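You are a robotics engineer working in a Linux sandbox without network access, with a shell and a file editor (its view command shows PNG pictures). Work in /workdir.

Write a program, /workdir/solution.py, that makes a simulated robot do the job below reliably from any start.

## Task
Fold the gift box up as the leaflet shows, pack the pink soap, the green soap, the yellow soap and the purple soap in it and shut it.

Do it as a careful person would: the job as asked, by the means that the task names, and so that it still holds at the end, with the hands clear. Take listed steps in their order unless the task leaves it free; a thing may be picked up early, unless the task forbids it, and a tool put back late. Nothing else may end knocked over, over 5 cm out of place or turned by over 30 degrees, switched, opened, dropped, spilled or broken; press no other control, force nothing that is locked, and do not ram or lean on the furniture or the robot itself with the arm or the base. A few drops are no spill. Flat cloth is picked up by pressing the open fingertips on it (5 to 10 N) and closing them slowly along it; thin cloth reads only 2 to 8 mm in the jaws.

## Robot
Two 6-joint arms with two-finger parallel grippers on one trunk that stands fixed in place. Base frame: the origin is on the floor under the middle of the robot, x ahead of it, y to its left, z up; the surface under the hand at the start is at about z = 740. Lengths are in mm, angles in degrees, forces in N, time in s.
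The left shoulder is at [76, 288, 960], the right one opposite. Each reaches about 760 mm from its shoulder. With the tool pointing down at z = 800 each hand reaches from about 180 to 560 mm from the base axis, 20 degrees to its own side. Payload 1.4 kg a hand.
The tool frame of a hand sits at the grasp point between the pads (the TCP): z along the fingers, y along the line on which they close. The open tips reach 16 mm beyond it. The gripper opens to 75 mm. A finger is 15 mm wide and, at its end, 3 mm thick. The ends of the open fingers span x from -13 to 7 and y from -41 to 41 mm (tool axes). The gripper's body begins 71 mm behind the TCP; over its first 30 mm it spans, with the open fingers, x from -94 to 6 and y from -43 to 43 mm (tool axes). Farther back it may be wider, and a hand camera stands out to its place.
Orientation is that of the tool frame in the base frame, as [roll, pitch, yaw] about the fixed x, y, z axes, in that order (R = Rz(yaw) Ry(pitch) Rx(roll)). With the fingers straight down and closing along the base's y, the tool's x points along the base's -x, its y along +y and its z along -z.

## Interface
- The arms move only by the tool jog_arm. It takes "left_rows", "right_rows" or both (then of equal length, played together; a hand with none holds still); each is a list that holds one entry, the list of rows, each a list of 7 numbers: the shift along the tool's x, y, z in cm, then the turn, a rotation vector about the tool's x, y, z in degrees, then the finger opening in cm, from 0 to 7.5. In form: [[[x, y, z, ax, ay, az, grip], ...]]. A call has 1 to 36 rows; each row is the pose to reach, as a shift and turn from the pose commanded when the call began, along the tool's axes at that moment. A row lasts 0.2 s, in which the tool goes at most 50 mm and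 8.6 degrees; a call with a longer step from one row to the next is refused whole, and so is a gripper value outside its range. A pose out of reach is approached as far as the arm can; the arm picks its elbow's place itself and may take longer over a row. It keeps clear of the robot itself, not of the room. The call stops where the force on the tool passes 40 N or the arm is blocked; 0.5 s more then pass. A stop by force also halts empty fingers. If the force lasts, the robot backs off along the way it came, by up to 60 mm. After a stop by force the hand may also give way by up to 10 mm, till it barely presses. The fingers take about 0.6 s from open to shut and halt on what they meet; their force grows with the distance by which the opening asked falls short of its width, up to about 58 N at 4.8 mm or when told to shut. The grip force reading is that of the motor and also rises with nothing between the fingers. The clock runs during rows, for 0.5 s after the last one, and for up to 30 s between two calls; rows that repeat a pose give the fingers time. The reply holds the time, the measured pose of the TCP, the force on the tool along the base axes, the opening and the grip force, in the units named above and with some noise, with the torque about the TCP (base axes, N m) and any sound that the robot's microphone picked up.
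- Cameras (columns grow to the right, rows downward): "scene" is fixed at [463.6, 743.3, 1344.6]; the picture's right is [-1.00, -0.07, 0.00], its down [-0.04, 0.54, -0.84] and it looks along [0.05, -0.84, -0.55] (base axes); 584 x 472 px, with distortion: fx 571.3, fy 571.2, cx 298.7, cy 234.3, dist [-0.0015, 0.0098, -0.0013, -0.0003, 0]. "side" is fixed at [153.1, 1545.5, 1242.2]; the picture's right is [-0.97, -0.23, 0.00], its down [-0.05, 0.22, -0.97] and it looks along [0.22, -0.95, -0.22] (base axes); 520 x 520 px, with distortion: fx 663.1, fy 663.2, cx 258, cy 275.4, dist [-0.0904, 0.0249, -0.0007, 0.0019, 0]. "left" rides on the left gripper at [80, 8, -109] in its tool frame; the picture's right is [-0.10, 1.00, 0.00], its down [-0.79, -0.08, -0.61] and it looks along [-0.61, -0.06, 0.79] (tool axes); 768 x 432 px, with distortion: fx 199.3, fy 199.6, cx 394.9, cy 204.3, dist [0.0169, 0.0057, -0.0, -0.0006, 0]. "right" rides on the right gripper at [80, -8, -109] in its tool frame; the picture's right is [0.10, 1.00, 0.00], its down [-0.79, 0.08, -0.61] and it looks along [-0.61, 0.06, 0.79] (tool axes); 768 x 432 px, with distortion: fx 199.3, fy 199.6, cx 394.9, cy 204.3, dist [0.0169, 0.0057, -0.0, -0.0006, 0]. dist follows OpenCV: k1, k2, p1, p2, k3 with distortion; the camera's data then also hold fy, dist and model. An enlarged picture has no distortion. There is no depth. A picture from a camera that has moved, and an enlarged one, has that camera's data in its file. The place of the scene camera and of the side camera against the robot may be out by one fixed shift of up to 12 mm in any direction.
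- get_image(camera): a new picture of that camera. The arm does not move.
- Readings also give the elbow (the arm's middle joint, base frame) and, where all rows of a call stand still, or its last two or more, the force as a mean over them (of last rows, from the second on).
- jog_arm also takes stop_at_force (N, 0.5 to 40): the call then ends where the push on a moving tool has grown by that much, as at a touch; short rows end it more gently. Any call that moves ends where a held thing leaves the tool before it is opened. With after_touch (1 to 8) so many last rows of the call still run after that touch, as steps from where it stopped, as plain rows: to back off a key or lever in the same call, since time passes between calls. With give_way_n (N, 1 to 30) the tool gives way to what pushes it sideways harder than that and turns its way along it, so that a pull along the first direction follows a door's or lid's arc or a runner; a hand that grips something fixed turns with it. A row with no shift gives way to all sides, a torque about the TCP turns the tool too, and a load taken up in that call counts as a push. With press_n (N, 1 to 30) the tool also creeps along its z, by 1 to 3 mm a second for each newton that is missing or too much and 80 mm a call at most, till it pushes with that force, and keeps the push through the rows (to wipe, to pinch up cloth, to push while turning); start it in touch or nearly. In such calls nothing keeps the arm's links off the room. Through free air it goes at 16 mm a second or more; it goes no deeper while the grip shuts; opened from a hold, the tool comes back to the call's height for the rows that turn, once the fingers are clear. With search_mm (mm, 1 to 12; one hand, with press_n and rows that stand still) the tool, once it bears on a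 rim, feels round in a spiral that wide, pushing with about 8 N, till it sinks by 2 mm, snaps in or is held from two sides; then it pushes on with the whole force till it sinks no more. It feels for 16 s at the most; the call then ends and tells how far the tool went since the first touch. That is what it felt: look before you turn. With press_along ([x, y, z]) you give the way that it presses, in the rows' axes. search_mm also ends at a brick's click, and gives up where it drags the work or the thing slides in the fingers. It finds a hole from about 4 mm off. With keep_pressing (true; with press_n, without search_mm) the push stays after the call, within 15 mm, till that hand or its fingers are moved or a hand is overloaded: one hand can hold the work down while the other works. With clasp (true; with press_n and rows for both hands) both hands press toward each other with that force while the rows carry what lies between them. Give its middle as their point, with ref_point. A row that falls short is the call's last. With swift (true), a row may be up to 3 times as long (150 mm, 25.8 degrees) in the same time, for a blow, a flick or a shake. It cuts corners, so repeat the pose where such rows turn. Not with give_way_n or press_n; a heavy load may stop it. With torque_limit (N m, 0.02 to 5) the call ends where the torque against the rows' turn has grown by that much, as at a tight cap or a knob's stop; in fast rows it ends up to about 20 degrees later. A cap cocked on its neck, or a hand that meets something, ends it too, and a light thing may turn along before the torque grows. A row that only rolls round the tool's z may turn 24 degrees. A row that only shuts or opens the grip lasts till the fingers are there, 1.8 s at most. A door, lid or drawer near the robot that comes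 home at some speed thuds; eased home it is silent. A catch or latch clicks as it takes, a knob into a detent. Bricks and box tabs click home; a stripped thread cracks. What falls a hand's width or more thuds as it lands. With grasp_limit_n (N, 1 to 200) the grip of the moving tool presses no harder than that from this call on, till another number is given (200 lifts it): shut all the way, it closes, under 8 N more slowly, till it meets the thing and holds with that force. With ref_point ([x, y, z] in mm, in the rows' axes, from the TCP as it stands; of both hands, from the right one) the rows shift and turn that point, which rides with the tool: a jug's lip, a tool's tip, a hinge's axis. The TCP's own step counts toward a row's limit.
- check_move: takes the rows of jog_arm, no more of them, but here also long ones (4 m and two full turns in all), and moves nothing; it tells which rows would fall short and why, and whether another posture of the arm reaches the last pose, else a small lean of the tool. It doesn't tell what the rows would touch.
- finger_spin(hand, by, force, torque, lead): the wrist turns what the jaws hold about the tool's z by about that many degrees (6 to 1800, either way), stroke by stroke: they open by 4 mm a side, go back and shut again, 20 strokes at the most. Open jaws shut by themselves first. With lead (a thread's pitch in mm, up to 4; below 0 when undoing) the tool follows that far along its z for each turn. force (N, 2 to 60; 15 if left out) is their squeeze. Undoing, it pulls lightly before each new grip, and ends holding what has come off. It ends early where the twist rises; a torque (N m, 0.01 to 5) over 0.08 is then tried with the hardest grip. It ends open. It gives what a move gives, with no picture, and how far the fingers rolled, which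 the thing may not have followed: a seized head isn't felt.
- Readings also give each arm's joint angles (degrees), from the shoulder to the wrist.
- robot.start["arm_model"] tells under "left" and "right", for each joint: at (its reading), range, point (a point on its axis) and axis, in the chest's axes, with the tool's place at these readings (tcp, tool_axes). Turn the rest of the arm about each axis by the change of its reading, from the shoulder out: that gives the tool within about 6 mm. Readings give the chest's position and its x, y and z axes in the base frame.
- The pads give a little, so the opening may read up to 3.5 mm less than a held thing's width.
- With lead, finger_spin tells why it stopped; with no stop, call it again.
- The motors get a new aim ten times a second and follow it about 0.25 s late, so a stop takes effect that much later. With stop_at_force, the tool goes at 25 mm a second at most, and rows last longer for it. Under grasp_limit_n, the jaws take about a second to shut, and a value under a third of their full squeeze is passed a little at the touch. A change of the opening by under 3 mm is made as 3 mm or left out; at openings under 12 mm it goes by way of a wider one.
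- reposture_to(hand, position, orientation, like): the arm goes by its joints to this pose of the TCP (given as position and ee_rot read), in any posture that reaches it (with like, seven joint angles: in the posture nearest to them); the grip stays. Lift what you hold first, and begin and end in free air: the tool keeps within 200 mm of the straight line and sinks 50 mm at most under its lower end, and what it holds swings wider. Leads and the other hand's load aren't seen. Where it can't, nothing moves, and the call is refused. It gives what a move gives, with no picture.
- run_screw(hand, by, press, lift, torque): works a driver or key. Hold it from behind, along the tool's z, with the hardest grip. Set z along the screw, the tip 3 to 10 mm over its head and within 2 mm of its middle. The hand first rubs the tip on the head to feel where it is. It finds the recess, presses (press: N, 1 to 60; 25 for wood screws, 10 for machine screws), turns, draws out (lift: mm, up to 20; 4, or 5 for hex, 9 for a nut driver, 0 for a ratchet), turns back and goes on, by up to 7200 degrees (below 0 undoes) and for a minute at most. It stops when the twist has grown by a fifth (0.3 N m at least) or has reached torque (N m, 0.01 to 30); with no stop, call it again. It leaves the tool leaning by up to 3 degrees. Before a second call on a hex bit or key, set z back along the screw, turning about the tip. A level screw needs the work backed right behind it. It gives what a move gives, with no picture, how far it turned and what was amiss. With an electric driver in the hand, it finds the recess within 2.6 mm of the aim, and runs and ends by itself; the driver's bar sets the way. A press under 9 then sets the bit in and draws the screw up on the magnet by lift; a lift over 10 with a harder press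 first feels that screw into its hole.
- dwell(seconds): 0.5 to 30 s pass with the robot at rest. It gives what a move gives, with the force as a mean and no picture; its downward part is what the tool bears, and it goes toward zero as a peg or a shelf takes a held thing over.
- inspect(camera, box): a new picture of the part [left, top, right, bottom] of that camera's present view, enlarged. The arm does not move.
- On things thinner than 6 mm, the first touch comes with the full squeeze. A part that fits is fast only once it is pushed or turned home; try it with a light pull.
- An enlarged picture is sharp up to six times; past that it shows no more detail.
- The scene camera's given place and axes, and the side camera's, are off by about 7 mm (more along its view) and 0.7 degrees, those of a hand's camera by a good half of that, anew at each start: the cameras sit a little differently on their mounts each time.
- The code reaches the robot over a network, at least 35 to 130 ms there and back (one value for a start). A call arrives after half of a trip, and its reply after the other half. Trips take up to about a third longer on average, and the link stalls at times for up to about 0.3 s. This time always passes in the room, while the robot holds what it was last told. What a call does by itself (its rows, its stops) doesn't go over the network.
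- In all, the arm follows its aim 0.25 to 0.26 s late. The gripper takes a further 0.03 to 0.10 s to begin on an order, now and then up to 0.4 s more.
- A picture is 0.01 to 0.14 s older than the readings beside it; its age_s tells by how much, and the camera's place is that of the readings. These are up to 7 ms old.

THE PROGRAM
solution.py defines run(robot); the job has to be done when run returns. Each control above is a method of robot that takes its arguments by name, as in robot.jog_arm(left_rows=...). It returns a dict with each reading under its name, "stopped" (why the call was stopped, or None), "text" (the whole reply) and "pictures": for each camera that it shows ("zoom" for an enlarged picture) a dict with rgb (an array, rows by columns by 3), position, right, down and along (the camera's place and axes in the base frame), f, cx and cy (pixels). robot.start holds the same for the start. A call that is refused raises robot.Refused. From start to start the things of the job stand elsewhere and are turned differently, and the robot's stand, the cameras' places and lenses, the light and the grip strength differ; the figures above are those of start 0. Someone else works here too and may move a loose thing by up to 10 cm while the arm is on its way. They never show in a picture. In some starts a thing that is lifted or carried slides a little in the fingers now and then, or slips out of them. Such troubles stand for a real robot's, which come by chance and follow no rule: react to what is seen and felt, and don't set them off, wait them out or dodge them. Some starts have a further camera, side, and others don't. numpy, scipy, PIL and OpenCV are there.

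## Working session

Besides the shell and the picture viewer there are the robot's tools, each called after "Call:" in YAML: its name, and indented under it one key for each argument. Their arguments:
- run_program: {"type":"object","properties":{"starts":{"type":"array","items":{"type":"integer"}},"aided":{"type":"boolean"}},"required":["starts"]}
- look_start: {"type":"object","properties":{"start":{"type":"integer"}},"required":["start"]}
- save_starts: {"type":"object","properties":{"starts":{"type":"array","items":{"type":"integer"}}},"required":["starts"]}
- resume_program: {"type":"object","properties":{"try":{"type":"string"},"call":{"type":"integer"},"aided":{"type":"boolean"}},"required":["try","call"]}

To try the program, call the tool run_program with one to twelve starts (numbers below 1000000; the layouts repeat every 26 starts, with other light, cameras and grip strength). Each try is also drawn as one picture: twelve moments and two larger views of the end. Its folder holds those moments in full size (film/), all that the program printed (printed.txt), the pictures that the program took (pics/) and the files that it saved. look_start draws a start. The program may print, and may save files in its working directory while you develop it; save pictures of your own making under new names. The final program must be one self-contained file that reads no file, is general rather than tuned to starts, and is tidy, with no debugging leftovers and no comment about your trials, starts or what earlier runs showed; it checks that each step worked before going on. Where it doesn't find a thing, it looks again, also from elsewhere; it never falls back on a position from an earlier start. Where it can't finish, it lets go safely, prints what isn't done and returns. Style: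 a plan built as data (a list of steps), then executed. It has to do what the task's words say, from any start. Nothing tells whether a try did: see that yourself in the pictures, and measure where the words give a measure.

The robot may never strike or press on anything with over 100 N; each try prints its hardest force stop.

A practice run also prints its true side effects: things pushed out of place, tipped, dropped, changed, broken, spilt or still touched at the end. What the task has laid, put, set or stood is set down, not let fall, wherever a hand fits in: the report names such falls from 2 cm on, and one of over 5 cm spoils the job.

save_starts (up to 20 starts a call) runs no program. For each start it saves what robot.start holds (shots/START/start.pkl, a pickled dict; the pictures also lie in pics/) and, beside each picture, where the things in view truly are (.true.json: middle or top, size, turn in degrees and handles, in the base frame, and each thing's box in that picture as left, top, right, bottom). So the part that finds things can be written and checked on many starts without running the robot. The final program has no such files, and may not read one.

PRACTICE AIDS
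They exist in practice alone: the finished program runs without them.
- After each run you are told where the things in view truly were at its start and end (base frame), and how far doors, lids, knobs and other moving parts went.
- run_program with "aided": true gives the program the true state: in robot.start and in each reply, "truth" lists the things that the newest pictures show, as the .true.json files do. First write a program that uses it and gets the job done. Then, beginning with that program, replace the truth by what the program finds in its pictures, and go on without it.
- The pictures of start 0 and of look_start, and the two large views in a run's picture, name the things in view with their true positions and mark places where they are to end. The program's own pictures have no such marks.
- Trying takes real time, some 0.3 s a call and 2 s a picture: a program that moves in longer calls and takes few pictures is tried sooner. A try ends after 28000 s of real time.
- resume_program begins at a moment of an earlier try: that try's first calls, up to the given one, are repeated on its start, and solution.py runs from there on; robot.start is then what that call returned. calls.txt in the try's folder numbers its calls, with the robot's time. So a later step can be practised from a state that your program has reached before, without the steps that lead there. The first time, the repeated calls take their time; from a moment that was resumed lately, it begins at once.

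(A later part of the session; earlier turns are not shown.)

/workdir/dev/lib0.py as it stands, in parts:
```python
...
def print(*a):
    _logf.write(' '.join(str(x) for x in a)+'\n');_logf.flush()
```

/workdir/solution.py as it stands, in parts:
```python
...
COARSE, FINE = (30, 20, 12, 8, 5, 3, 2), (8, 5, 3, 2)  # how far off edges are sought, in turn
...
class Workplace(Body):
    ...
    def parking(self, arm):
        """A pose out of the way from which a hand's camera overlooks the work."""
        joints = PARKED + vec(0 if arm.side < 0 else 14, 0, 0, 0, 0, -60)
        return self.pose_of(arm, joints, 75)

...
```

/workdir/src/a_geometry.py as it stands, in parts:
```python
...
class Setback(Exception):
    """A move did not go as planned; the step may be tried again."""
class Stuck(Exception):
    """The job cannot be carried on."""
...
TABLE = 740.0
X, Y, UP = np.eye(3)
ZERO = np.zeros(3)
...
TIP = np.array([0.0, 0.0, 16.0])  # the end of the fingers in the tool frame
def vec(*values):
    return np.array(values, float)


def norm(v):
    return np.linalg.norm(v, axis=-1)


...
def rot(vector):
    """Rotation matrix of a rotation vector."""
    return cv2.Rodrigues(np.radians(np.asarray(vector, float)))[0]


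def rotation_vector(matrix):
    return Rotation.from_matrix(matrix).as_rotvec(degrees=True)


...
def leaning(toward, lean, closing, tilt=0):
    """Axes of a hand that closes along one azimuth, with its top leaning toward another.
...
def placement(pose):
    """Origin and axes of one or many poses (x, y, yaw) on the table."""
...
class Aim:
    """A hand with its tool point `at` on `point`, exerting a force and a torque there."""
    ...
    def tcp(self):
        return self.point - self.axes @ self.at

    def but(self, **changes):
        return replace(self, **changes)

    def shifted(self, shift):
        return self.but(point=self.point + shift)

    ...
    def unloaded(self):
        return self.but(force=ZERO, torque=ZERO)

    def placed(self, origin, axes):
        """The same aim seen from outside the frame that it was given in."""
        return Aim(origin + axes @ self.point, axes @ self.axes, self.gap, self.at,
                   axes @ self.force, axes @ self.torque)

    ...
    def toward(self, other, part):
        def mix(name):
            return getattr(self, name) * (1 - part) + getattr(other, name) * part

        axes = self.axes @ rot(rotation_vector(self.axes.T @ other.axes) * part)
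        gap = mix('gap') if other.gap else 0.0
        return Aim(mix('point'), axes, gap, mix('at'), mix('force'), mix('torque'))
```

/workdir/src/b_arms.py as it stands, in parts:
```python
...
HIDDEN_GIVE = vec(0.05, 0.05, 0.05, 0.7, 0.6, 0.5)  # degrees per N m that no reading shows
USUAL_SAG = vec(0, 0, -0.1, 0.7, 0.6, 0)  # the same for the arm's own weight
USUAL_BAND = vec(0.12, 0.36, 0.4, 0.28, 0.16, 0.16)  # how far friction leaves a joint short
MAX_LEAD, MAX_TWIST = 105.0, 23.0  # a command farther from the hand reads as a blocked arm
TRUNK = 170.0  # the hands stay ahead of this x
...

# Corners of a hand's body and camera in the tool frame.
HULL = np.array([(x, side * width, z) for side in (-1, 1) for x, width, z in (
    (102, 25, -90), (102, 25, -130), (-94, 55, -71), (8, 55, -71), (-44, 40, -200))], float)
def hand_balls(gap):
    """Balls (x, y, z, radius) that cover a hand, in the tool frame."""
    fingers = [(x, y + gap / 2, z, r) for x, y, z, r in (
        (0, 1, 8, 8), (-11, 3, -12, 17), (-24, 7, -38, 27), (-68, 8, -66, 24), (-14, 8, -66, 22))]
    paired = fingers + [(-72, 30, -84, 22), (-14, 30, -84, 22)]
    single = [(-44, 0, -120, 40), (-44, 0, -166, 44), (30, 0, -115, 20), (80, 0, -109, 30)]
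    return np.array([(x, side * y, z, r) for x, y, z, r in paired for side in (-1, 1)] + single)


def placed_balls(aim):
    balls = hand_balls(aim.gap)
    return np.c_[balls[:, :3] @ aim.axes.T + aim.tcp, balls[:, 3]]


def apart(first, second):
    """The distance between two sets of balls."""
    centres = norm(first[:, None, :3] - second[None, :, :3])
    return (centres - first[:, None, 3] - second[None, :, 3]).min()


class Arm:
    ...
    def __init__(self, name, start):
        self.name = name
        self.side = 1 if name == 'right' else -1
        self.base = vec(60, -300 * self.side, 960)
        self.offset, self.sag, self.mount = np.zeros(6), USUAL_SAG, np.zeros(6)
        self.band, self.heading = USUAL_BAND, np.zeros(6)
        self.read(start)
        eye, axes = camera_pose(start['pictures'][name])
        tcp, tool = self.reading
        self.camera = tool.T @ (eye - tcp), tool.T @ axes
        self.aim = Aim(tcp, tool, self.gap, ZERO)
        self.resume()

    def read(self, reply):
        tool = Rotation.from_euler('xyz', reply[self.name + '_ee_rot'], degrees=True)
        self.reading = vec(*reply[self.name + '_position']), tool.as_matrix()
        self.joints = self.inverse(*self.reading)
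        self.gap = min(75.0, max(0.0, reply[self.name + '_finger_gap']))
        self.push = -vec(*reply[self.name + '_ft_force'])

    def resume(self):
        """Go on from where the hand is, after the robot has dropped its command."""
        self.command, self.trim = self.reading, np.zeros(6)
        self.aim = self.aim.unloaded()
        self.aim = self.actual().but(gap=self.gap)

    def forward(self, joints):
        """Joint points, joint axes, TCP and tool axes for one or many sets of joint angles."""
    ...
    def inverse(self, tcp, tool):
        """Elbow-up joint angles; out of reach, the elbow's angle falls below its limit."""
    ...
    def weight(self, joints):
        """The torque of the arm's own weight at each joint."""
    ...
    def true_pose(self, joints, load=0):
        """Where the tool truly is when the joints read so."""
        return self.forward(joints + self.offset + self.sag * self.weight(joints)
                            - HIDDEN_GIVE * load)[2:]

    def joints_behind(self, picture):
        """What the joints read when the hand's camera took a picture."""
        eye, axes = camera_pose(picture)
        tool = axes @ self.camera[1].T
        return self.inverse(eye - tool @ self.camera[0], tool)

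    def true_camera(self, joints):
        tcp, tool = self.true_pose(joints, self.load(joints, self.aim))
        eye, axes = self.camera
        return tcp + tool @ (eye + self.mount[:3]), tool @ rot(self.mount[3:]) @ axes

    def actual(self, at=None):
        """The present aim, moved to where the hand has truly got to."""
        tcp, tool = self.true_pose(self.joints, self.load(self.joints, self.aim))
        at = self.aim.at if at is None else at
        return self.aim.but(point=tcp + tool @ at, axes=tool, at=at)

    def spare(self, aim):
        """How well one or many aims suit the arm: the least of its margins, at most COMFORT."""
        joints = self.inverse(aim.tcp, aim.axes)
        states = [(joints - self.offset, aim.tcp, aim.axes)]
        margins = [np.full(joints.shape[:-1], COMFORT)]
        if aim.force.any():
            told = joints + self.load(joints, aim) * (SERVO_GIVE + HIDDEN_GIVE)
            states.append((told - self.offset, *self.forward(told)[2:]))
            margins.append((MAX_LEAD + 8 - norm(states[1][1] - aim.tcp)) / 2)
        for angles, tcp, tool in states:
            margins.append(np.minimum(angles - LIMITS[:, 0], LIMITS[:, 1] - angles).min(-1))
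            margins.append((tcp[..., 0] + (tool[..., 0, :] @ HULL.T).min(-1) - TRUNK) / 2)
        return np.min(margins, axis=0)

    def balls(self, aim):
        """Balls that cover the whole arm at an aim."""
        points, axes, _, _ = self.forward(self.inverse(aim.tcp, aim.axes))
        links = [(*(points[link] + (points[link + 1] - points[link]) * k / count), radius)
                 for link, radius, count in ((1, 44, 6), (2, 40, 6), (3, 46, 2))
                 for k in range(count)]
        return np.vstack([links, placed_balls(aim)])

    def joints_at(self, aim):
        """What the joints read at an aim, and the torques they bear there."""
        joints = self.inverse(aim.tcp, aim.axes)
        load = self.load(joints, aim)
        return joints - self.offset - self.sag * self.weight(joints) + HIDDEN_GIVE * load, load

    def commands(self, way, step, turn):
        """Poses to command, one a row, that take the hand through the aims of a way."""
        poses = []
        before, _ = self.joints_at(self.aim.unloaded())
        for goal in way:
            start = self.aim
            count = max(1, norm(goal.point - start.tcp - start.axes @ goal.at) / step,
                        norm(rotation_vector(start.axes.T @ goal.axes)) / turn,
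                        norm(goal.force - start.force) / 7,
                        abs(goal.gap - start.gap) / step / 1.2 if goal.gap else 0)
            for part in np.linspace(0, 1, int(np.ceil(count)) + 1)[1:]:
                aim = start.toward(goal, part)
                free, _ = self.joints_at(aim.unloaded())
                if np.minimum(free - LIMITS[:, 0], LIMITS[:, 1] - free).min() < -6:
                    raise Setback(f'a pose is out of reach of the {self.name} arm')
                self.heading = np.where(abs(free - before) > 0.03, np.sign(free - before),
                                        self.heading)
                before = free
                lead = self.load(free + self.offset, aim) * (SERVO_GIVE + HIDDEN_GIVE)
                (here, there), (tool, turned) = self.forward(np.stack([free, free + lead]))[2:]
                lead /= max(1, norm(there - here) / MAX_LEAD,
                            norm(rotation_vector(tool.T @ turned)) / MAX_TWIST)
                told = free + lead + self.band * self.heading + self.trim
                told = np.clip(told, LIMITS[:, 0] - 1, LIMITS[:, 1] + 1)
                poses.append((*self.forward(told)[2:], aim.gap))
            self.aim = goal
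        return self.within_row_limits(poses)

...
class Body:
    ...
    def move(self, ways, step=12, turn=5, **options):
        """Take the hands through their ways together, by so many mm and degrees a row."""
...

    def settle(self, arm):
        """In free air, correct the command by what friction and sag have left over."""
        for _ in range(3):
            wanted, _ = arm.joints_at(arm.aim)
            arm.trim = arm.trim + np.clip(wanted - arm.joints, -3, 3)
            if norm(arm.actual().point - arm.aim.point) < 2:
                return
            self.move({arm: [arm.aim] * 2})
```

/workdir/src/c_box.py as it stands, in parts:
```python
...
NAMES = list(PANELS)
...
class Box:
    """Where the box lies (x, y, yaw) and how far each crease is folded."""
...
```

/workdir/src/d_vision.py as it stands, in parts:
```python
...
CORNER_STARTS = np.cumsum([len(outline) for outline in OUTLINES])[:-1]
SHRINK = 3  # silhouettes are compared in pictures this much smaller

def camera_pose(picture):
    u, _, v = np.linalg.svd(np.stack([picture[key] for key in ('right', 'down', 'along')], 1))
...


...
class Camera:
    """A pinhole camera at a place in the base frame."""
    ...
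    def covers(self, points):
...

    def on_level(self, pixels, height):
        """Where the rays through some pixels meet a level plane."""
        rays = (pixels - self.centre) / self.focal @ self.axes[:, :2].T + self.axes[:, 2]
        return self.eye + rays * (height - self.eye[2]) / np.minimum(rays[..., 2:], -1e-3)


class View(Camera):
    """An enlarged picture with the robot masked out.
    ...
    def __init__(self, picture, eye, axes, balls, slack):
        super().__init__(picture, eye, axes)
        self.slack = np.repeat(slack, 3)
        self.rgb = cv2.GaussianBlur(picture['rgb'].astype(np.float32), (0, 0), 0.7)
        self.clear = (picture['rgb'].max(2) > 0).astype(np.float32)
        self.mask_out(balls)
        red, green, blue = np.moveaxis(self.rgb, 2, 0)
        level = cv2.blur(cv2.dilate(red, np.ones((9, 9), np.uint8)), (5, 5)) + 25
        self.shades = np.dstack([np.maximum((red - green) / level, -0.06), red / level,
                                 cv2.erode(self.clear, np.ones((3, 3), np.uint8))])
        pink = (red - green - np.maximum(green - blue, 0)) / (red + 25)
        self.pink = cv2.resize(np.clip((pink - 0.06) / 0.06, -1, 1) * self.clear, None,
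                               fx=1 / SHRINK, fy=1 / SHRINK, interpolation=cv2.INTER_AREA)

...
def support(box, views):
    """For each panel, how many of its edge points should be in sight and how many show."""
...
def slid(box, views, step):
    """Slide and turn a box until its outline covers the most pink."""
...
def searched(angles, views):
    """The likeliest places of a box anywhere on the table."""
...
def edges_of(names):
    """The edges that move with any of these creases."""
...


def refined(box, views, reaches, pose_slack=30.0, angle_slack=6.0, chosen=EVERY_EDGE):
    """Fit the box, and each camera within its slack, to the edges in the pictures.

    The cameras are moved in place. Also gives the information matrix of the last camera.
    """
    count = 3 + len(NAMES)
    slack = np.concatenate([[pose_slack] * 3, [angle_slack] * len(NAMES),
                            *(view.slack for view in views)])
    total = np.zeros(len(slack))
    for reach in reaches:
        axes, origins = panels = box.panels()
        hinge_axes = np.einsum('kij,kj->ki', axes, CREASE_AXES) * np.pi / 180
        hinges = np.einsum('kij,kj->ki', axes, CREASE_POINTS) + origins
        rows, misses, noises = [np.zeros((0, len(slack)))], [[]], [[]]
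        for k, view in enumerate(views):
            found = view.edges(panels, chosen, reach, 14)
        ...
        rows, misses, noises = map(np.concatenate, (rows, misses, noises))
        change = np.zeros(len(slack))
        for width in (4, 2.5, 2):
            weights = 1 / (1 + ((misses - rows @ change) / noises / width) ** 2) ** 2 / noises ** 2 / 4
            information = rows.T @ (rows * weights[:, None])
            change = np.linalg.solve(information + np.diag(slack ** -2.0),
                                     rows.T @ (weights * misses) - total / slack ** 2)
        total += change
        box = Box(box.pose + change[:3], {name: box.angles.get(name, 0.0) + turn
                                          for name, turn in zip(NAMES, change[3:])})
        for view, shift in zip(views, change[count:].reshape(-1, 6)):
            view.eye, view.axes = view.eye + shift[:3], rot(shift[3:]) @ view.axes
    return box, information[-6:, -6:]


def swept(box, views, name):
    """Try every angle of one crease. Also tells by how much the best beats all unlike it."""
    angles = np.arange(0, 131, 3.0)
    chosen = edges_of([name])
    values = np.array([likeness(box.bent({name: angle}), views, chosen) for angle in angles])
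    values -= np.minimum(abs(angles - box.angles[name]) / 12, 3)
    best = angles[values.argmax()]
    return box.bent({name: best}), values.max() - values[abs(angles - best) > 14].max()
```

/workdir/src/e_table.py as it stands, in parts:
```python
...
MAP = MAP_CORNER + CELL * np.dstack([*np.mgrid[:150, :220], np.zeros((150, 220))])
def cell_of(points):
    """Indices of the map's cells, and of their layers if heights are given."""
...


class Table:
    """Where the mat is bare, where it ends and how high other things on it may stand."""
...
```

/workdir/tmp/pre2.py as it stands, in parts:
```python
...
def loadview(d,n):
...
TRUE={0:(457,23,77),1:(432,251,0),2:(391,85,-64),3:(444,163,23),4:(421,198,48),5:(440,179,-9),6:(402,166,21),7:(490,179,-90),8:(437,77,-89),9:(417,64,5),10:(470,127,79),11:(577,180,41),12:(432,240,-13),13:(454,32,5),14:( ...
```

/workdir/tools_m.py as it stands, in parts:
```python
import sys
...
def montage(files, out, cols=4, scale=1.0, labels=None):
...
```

```bash
cd /workdir
python3 - <<'E'
def sub(p,*pairs):
    s=open(p).read()
    for a,b in zip(pairs[::2],pairs[1::2]):
        assert a in s,(p,a);s=s.replace(a,b)
    open(p,'w').write(s)
open('/workdir/tmp/ed.py','w').write('''def sub(p,*pairs):
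    p='/workdir/'+p;s=open(p).read()
    for a,b in zip(pairs[::2],pairs[1::2]):
        assert s.count(a)>=1,(p,a);s=s.replace(a,b)
    open(p,'w').write(s)
def between(p,a,b,new):
    p='/workdir/'+p;s=open(p).read();i=s.index(a);j=s.index(b,i+1) if b else len(s);open(p,'w').write(s[:i]+new+s[j:])
''')
exec(open('/workdir/tmp/ed.py').read())
sub('src/b_arms.py',
'''USUAL_SAG = vec(0, 0, -0.1, 0.7, 0.6, 0)  # the same for the arm's own weight
USUAL_BAND = vec(0.12, 0.36, 0.4, 0.28, 0.16, 0.16)  # how far friction leaves a joint short
''','''FRICTION = vec(0.12, 0.35, 0.3, 0.22, 0.22, 0.2)  # how far friction leaves a joint short
''',
'''# Corners of a hand's''','''# An arm's errors, their usual values and their spread: joint offsets, sag under its own
# weight (degrees per N m), and shift and turn of its camera and of its foot.
USUAL_ERRORS = np.array([[0] * 6, [0, 0.05, -0.03, 0.6, 0.7, 0], [0] * 6, [0, 0, 0, 0, -0.7, 0]])
ERROR_SPREAD = np.array([[1, 1, 1, 2.5, 2.5, 2.5], [0.01, 0.03, 0.05, 0.25, 0.25, 0.1],
                         [4, 4, 4, 0.25, 0.25, 0.25], [6, 3, 2, 0.3, 0.5, 0.01]])

# Corners of a hand's''',
'''        self.offset, self.sag, self.mount = np.zeros(6), USUAL_SAG, np.zeros(6)
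        self.band, self.heading = USUAL_BAND, np.zeros(6)
''','''        self.offset, self.sag, self.mount, self.foot = USUAL_ERRORS
        self.heading = np.zeros(6)
''',
"self.command, self.trim = self.reading, np.zeros(6)","self.command = self.reading",
'''        return self.forward(joints + self.offset + self.sag * self.weight(joints)
                            - HIDDEN_GIVE * load)[2:]
''','''        tcp, tool = self.forward(joints + self.offset + self.sag * self.weight(joints)
                                 - HIDDEN_GIVE * load)[2:]
        tilt = rot(self.foot[3:])
        return self.base + self.foot[:3] + tilt @ (tcp - self.base), tilt @ tool
''',
'''        joints = self.inverse(aim.tcp, aim.axes)
        load = self.load(joints, aim)
''','''        tilt = rot(self.foot[3:]).T
        aim = aim.placed(self.base - tilt @ (self.base + self.foot[:3]), tilt)
        joints = self.inverse(aim.tcp, aim.axes)
        load = self.load(joints, aim)
''',
"free + lead + self.band * self.heading + self.trim","free + lead + FRICTION * self.heading",
'''((1, 44, 6), (2, 40, 6), (3, 46, 2))
                 for k in range(count)]
        return np.vstack([links, placed_balls(aim)])''','''((1, 48, 6), (2, 48, 6), (3, 48, 2))
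                 for k in range(count)]
        motor = (*(points[4] - 60 * self.side * axes[4]), 44)
        return np.vstack([links, motor, placed_balls(aim)])''',
"(-44, 0, -120, 40), (-44, 0, -166, 44)","(-44, 0, -80, 26), (-44, 0, -120, 40), (-44, 0, -166, 44)")
between('src/b_arms.py','    def settle(',None,'''    def settle(self, arm):
        """In free air, make up for what friction has left over."""
        for _ in range(3):
            if norm(arm.actual().point - arm.aim.point) < 1.8:
                break
            arm.command = arm.forward(arm.joints + FRICTION * arm.heading)[2:]
            short = arm.joints_at(arm.aim)[0] - arm.joints
            arm.heading = np.where(abs(short) > 0.15, np.sign(short), arm.heading)
            self.move({arm: [arm.aim] * 2})
        dev.log('    settled', arm.name, _, arm.actual().point - arm.aim.point)  #D
''')
sub('src/d_vision.py','''    def on_level(self''','''    def sees(self, points, balls):
        """Which points lie in the picture and behind none of the balls."""
        rays, middles = points - self.eye, balls[:, :3] - self.eye
        along = rays / norm(rays)[:, None] @ middles.T
        behind = (along > 0) & (norm(middles) ** 2 - along ** 2 < (balls[:, 3] + 5) ** 2)
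        behind &= (norm(middles) > 1.5 * balls[:, 3]) & (along < norm(rays)[:, None])
        return self.covers(points) & ~behind.any(1)

    def on_level(self''',
'''        red, green, blue = np.moveaxis(self.rgb, 2, 0)
''','''        red, green, blue = np.moveaxis(self.rgb, 2, 0)
        glare = np.clip((red - 232) / 16, 0, 1) * np.clip((blue - green + 6) / 5, 0, 1)
        red = red + glare * np.maximum(1.22 * green - red, 0)
''',
'''    slack = np.concatenate([[pose_slack] * 3, [angle_slack] * len(NAMES),
''','''    slack = np.concatenate([[pose_slack] * 3, [5 if box.angles[name] else 1e-6 for name in NAMES],
''',"pose_slack=30.0, angle_slack=6.0, chosen","pose_slack=30.0, chosen",
'''    The cameras are moved in place. Also''','''    Creases that have never been folded stay flat. The cameras are moved in place. Also''',
'''{name: box.angles.get(name, 0.0) + turn
                                          for name, turn in zip(NAMES, change[3:])}''','''{name: box.angles[name] and box.angles[name] + turn
                                          for name, turn in zip(NAMES, change[3:])}''')
open('/workdir/src/d_vision.py','a').write('''

def tracked(box, views, loose):
    """Fit the box anew; the loose creases may have moved far. Also tells if the fit is sure."""
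    steady = ~edges_of(loose)
    cameras = [(view.eye, view.axes) for view in views]
    for start, reaches in ((box, FINE), (slid(box, views, 24), COARSE)):
        for view, camera in zip(views, cameras):
            view.eye, view.axes = camera
        found, _ = refined(start, views, reaches, chosen=steady)
        leads = []
        for name in loose:
            found, lead = swept(found, views, name)
            leads.append(lead)
        found, _ = refined(found, views, FINE[1:])
        due, shown = support(found, views)
        dev.fit = (int(due.sum()), round(shown.sum() / max(1, due.sum()), 2), np.array(leads))  #D
        if shown.sum() > max(60, 0.55 * due.sum()):
            return found, min(leads, default=9) > 5
    return box, False
''')
sub('src/d_vision.py','''SHRINK = 3''','''COARSE, FINE = (30, 20, 12, 8, 5, 3, 2), (10, 7, 5, 3, 2)  # how far off edges are sought, in turn
SHRINK = 3''',"angles = np.arange(0, 131, 3.0)","angles = np.arange(1, 131, 3.0)")
E
cat > src/f_work.py <<'E'


# ---------------------------------------------------------------- looking and getting about

FLAT = dict.fromkeys(NAMES, 0.0)
ROUGH, CALIBRATED = (12, 3.0), (1.5, 0.2)  # the slack of a hand's camera
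PARKING = [vec(out, *reach, lean, roll) for out in (-60, -40, -22)  # joint angles
           for reach in ((10, 92, 68), (-14, 118, 66)) for lean in (90, 115)
           for roll in range(-90, 91, 45)]


class Sighting:
    """Where a hand's camera was seen to be against the blank, and what the joints read."""

    def __init__(self, arm, view, pose, information):
        self.arm, self.joints = arm, arm.joints
        self.eye, self.axes, self.pose = view.eye, view.axes, pose
        spread = np.linalg.inv(information + np.eye(6) / 100) + np.diag([0.4] * 3 + [0.01] * 3)
        self.whiten = np.linalg.inv(np.linalg.cholesky(spread))

    def miss(self, pose):
        """By how many standard deviations the arm's model misses it if the blank lies so."""
        eye, axes = self.arm.true_camera(self.joints)
        (origin, turn), (seen_origin, seen_turn) = placement(pose), placement(self.pose)
        back = seen_turn @ turn.T
        return self.whiten @ np.r_[seen_origin + back @ (eye - origin) - self.eye,
                                   rotation_vector(back @ axes @ self.axes.T)]


class Workplace(Body):
    """The robot, with what it knows of the box and the table."""

    def __init__(self, robot):
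        super().__init__(robot)
        pictures = robot.start['pictures']
        self.lenses = {name: {**picture, 'rgb': picture['rgb'][..., :0]}
                       for name, picture in pictures.items()}
        self.scene, self.scene_slack = camera_pose(pictures['scene']), (7, 0.7)
        self.hand_slack = ROUGH
        self.box = self.table = None
        self.parked = set()

    def camera(self, arm=None, aim=None):
        """The scene camera, or an arm's camera as it stands or would stand at an aim."""
        if not arm:
            return Camera(self.lenses['scene'], *self.scene)
        joints = arm.joints_at(aim)[0] if aim else arm.joints
        return Camera(self.lenses[arm.name], *arm.true_camera(joints))

    def view(self, arm=None, points=None):
        """A picture from an arm's or the scene camera, framing some points if it sees them."""
        camera = self.camera(arm)
        balls = np.vstack([each.balls(each.actual().but(gap=each.gap)) for each in self.arms])
        low, high = ZERO[:2], camera.size
        if points is not None:
            pixels = camera.pixels(points[camera.sees(points, balls)])
            if len(pixels) < 0.08 * len(points):
                return None
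            margin = 15 + 0.12 * np.ptp(pixels, axis=0).max()
            low, high = np.maximum(pixels.min(0) - margin, 0), np.minimum(pixels.max(0) + margin, high)
        reply = self.robot.inspect(camera=arm.name if arm else 'scene',
                                   box=[int(edge) for edge in (*low, *high)])
        picture = reply['pictures']['zoom']
        if arm:
            view = View(picture, *arm.true_camera(arm.joints_behind(picture)), balls, self.hand_slack)
        else:
            view = View(picture, *self.scene, balls, self.scene_slack)
        dev.view(self, view, arm, picture, balls)  #D
        return view

    def views(self, points=None):
        return [view for arm in (None, *self.arms) if (view := self.view(arm, points))]

    def clearance(self, arm, aim):
        """How far an arm at an aim stays from the other, its limits, the box and all around."""
        other, balls = self.other(arm), arm.balls(aim)
        gaps = [apart(balls, other.balls(other.aim)), 8 * (arm.spare(aim) + 2)]
        if self.table:
            gaps.append(self.table.clearance(balls[:, :3], balls[:, 3]).min())
            gaps.append(apart(balls, np.pad(self.box.points(), ((0, 0), (0, 1)))))
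        return min(gaps)

    def travel(self, arm, goal):
        """Take a hand through free air to a goal, clear of everything."""
        def clearance(way):
            halves = [start.toward(end, 0.5) for start, end in zip(way[:-2], way[1:-1])]
            return min(self.clearance(arm, aim) for aim in way[1:-2] + halves)

        options = []
        for height in (60, 85, 120, 160, 210, 260):
            way = arm.arc(goal, height)
            options.append((clearance(way), way))
            if options[-1][0] > 20:
                break
        room, way = max(options, key=lambda option: option[0])
        if room < -3:
            raise Setback(f'the {arm.name} hand has no free way')
        self.parked.discard(arm.name)
        self.move({arm: way + [goal]}, step=40, turn=7.5)

    def park(self, *arms):
        """Put arms aside where they hide least from the scene camera and see most themselves."""
        points = self.box.points() if self.box else MAP[45:75:4, 90:150:4].reshape(-1, 3)

        def merit(arm, aim):
            balls = arm.balls(aim)
            return (2 * self.camera().sees(points, balls).mean()
                    + self.camera(arm, aim).sees(points, balls).mean()
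                    + min(self.clearance(arm, aim), 40) / 10)

        for arm in arms:
            if arm.name not in self.parked:
                self.travel(arm, max(map(arm.aim_at, PARKING), key=lambda aim: merit(arm, aim)))
                self.parked.add(arm.name)

    def viewpoints(self, arm, points, count, seed=0):
        """Unlike poses from which a hand's camera sees the points well, in a short round."""
        poses = []
        for values in np.random.default_rng(seed).uniform(
                [280, -250, 805, 0, 0, 0], [580, 450, 920, 360, 35, 360], (2000, 6)):
            aim = Aim(values[:3], leaning(*values[3:]), 75)
            if arm.spare(aim) > 8 and self.clearance(arm, aim) > 35:
                camera = self.camera(arm, aim)
                seen = camera.sees(points, arm.balls(aim)).mean()
                poses.append((seen - norm(camera.eye - points.mean(0)) / 700, arm.joints_at(aim)[0]))
        poses = [joints for _, joints in sorted(poses, key=lambda pose: -pose[0])[:6 * count]]
        chosen = [arm.joints]
        for _ in range(min(count, len(poses))):
            distances = norm((np.array(poses)[:, None] - chosen) * [2, 1.5, 1.5, 1.5, 1.5, 0.5])
            chosen.append(poses.pop(distances.min(1).argmax()))
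        here, aims = chosen.pop(0), []
        while chosen:
            here = chosen.pop(abs(np.array(chosen) - here).max(1).argmin())
            aims.append(arm.aim_at(here))
        return aims

    def look_from_elsewhere(self, points, seed):
        arm = min(self.arms, key=lambda arm: norm(arm.base - points.mean(0)))
        self.park(self.other(arm))
        for aim in self.viewpoints(arm, points, 1, seed):
            self.travel(arm, aim)

    def look(self, *loose, moving_on=True):
        """Bring the box's model up to date; loose names the creases that may have moved far.

        If the pictures leave doubt, the hands make room and look from other sides.
        """
        for attempt in range(5):
            views = self.views(self.box.points() if attempt < 2 else None)
            box, sure = tracked(self.box, views, loose)
            if not sure and attempt > 1:
                box, sure = tracked(searched(self.box.angles, views)[0], views, loose)
            dev.looked(self, box, sure, views, loose)  #D
            if sure or not moving_on:
                self.box = box
                return sure
            if attempt == 0:
                self.park(*self.arms)
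            else:
                self.look_from_elsewhere(self.box.points(), attempt)
        raise Stuck('the box cannot be made out')

    def survey(self):
        """Find the flat blank and chart the table around it."""
        views = self.views()
        box, _ = refined(searched(FLAT, views)[0], views, COARSE)
        due, shown = support(box, views)
        if shown.sum() < max(100, 0.5 * due.sum()):
            self.parked.clear()
            self.park(*self.arms)
            raise Setback('the blank is not in sight')
        self.box, self.table = box, Table(views, box)

    def sightings(self, arm, views):
        """Look at the blank from many sides; each view gives the camera's place against it."""
        found = []
        for aim in self.viewpoints(arm, self.box.points(), 12):
            try:
                self.travel(arm, aim)
            except Setback:
                continue
            view = self.view(arm)
            box, information = refined(slid(self.box, [view], 24), [view], COARSE)
            due, shown = support(box, [view])
            if shown.sum() > max(80, 0.65 * due.sum()):
                found.append(Sighting(arm, view, box.pose, information))
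                views.append(view)
        self.park(arm)
        if len(found) < 6:
            raise Setback(f'the {arm.name} camera saw the blank too seldom')
        return found

    def calibrate(self):
        """Find the errors of both arms and of the scene camera from pictures of the blank."""
        def misses(values):
            for arm, errors in zip(self.arms, values[3:].reshape(2, 4, 6)):
                arm.offset, arm.sag, arm.mount, arm.foot = USUAL_ERRORS + ERROR_SPREAD * errors
            pose = self.box.pose + values[:3]
            return np.r_[values[3:], np.ravel([sighting.miss(pose) for sighting in found])]

        self.survey()
        self.park(*self.arms)
        views = []
        found = self.sightings(self.arms[0], views) + self.sightings(self.arms[1], views)
        values = least_squares(misses, np.zeros(51), loss='soft_l1', f_scale=2).x
        good = norm(misses(values)[48:].reshape(-1, 6)) < 6
        dev.log('calibrated', self.box.pose + values[:3] - dev.truth_pose(), len(found), np.sort(norm(misses(values)[48:].reshape(-1, 6)))[[len(found) // 2, -3, -2, -1]], 'worst', abs(values[3:]).max(), abs(values[3:]).argmax())  #D
        found = list(itertools.compress(found, good))
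        values = least_squares(misses, values).x
        misses(values)
        for arm in self.arms:
            arm.aim = arm.actual()
        if np.count_nonzero(~good) > 2:
            raise Setback('the blank has moved meanwhile')
        self.box, self.hand_slack = Box(self.box.pose + values[:3], FLAT), CALIBRATED
        for view, sighting in zip(itertools.compress(views, good), found):
            view.eye, view.axes = sighting.arm.true_camera(sighting.joints)
        self.calibrate_scene()
        self.table = Table([*itertools.compress(views, good), *self.views()], self.box)

    def calibrate_scene(self):
        view = self.view(None, self.box.points())
        if view:
            refined(self.box, [view], COARSE, pose_slack=0.01)
            due, shown = support(self.box, [view])
            dev.log('scene', view.eye - self.scene[0], due.sum(), shown.sum())  #D
            if shown.sum() > max(150, 0.6 * due.sum()):
                self.scene, self.scene_slack = (view.eye, view.axes), (1.0, 0.05)
E
python3 - <<'E'
exec(open('/workdir/tmp/ed.py').read())
sub('src/b_arms.py','''    def commands(self''','''    def aim_at(self, joints, gap=75.0):
        return Aim(*self.forward(joints)[2:], gap, ZERO)

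    def arc(self, goal, height):
        """A way to a goal: up to a height over the table, across by the joints and down."""
        def lifted(aim):
            for rise in np.arange(TABLE + height - aim.point[2], 0, -10):
                if self.spare(aim.shifted(UP * rise)) > 2:
                    return aim.shifted(UP * rise)
            return aim

        ends = [lifted(aim) for aim in (self.aim.unloaded(), goal)]
        first, last = (self.inverse(aim.tcp, aim.axes) for aim in ends)
        across = []
        for joints in np.linspace(first, last, 3 + int(abs(last - first).max() / 12))[1:-1]:
            while self.forward(joints)[2][2] < TABLE + height + TIP[2]:
                joints[1] -= 1
            aim = self.aim_at(joints, goal.gap)
            rearmost = aim.tcp[0] + (HULL @ aim.axes[0]).min()
            across.append(aim.shifted(X * max(0, TRUNK + 6 - rearmost)))
        return [ends[0], *across, ends[1], goal]

    def commands(self''')
E
cat > dev/head.py <<'E'
import pickle, time as _time, zlib, base64, builtins, numpy as np
SH={'front wall':'front','wall top':'top','inner wall':'inner','back wall':'back','right side':'s+','left side':'s-','right front ear':'fe+','left front ear':'fe-','right back ear':'be+','left back ear':'be-','right wing':'w+','left wing':'w-','lid':'lid','flap':'flap'}
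class Dev:
    def __init__(s): s.f=open('log.txt','w');s.truth=[];s.n=0;s.clock=0;s.t0=_time.time();s.A={};s.P=None;s.tilt=0;s.fit=None;s.fresh=set();s.cheat=False
    def log(s,*a):
        with np.printoptions(suppress=True,precision=1,linewidth=250):
            s.f.write('%4.0f '%s.clock+' '.join('%.1f'%x if isinstance(x,float) else str(x) for x in a)+'\n');s.f.flush()
    def truth_pose(s): return np.zeros(3) if s.P is None else s.P
    def take(s,truth):
        TN={'lid flap':'flap','right lid wing':'right wing','left lid wing':'left wing'}
        for t in truth or []:
            if 'now' in t and t['name'].startswith('gift'): n=TN.get(t['name'][9:],t['name'][9:]);s.A[n]=t['now'];s.fresh.add(n)
            if t['name']=='gift box': s.P=np.array([*t['centre'][:2],t['yaw']]);s.tilt=t['tilt'];s.fresh.add('P')
        if truth: s.truth=truth
    def reply(s,body,r):
        s.clock=r['clock'];s.fresh=set();s.take(r.get('truth'))
        for ln in r['text'].split('\n'):
            if not ln.startswith(('clock','left_','right_','chest','left joints','right joints','truth')): s.log('    TEXT',ln)
        with open('hist.pkl','ab') as f: pickle.dump(dict(r={k:v for k,v in r.items() if k!='pictures'},arms=[dict(command=a.command,joints=a.joints,heading=a.heading,aim=dict(a.aim.__dict__),actual=dict(a.actual().__dict__)) for a in body.arms]),f)
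    def view(s,job,view,arm,pic,balls):
        import cv2
        s.n+=1;view.number=s.n
        pickle.dump(dict(name=arm.name if arm else 'scene',pic={**pic,'rgb':cv2.imencode('.jpg',pic['rgb'],[cv2.IMWRITE_JPEG_QUALITY,98,cv2.IMWRITE_JPEG_SAMPLING_FACTOR,0x111111])[1]},eye=view.eye,axes=view.axes,balls=balls,slack=view.slack[[0,3]],clock=s.clock),open('v%03d.pkl'%s.n,'wb'))
    def angles(s,A,only=None): return ' '.join('%s=%.0f'%(SH[n],a) for n,a in A.items() if n in SH and (n in only if only is not None else abs(a)>1.5))
    def looked(s,job,box,sure,views,loose):
        err=''
        if s.P is not None:
            s.take(job.robot.dwell(seconds=.5).get('truth'));s.clock+=0
            d=box.pose-s.P;d[2]=(d[2]+180)%360-180
            err='err %s '%d.round(1)+' '.join('%s:%.0f'%(SH[n],s.A[n]) for n in SH if n in s.fresh and abs(s.A[n]-box.angles[n])>3.5)
        s.log('  look' if sure else '  UNSURE',[v.number for v in views],s.fit,box.pose,s.angles(box.angles,loose),err)
        with open('looks.pkl','ab') as f: pickle.dump(dict(n=[v.number for v in views],before=(job.box.pose,job.box.angles),after=(box.pose,box.angles),loose=loose,sure=sure,P=s.P,A={n:a for n,a in s.A.items() if n in s.fresh},clock=s.clock),f)
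    def note(s,tag,hand,only=()):
        a=hand.arm;o,B=hand.frame;x=a.actual();f=lambda v:'[%.0f %.0f %.0f]'%tuple(B.T@v)
        s.log('    '+tag,a.name[0],'lag',f(a.aim.point-x.point),'F',f(a.push),'g %.1f'%a.gap,s.angles({n:v for n,v in s.A.items() if n in s.fresh},only),'tilt %s'%s.tilt if s.tilt else '')
    def save(s,n,x): pickle.dump(x,open(n+'.pkl','wb'))
    def mark(s,job,name): s.marker(job,name)
dev=Dev()
E
cat > tmp/t.py <<'E'
exec(open('/workdir/tmp/pre2.py').read())
for s in(24,16):
  d=f'runs/060_start{s}';o=[]
  for n in range(4,24):
    v=loadview(d,n);b=Box(vec(*TRUE[s]),FLAT);b,_=refined(slid(b,[v],24),[v],COARSE);due,sh=support(b,[v]);o.append(round(sh.sum()/due.sum(),2))
  print(np.array(o)*100)
ims=[]
for s in(0,1,7,11,16,24):
    d=f'runs/060_start{s}';V=[loadview(d,n) for n in(1,2,3)];b,_=refined(Box(vec(*TRUE[s]),FLAT),V,COARSE)
    W=[loadview(d,n) for n in range(4,24)];W=[v for v in W if (refined(b,[v],COARSE,pose_slack=.01),(lambda x:x[1].sum()>.7*x[0].sum())(support(b,[v])))[1]]
    for VV in(V,V+W):
        T=Table(VV,b);im=np.dstack([np.clip(T.height*2,0,255),(T.inland>0)*110,(T.height>0)*120]).astype(np.uint8);im[cell_of(b.points()[:,:2])]=255;ims.append(Image.fromarray(im[::-1,::-1]))
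montage(ims,'tmp/a.png',4,1.6)
E
python3 tmp/t.py
```

```text
[ 86.  98.  96. 100.  90.  95.  97.  96.  81.  96.  81.  58.  57.  55. 100.  49.  38.  97.  52.  37.]
[ 91.  79.  94.  89.  99.  87.  99.  98.  99.  97.  94.  92.  96.  99.  92.  74.  98. 100.  57.  97.]
```

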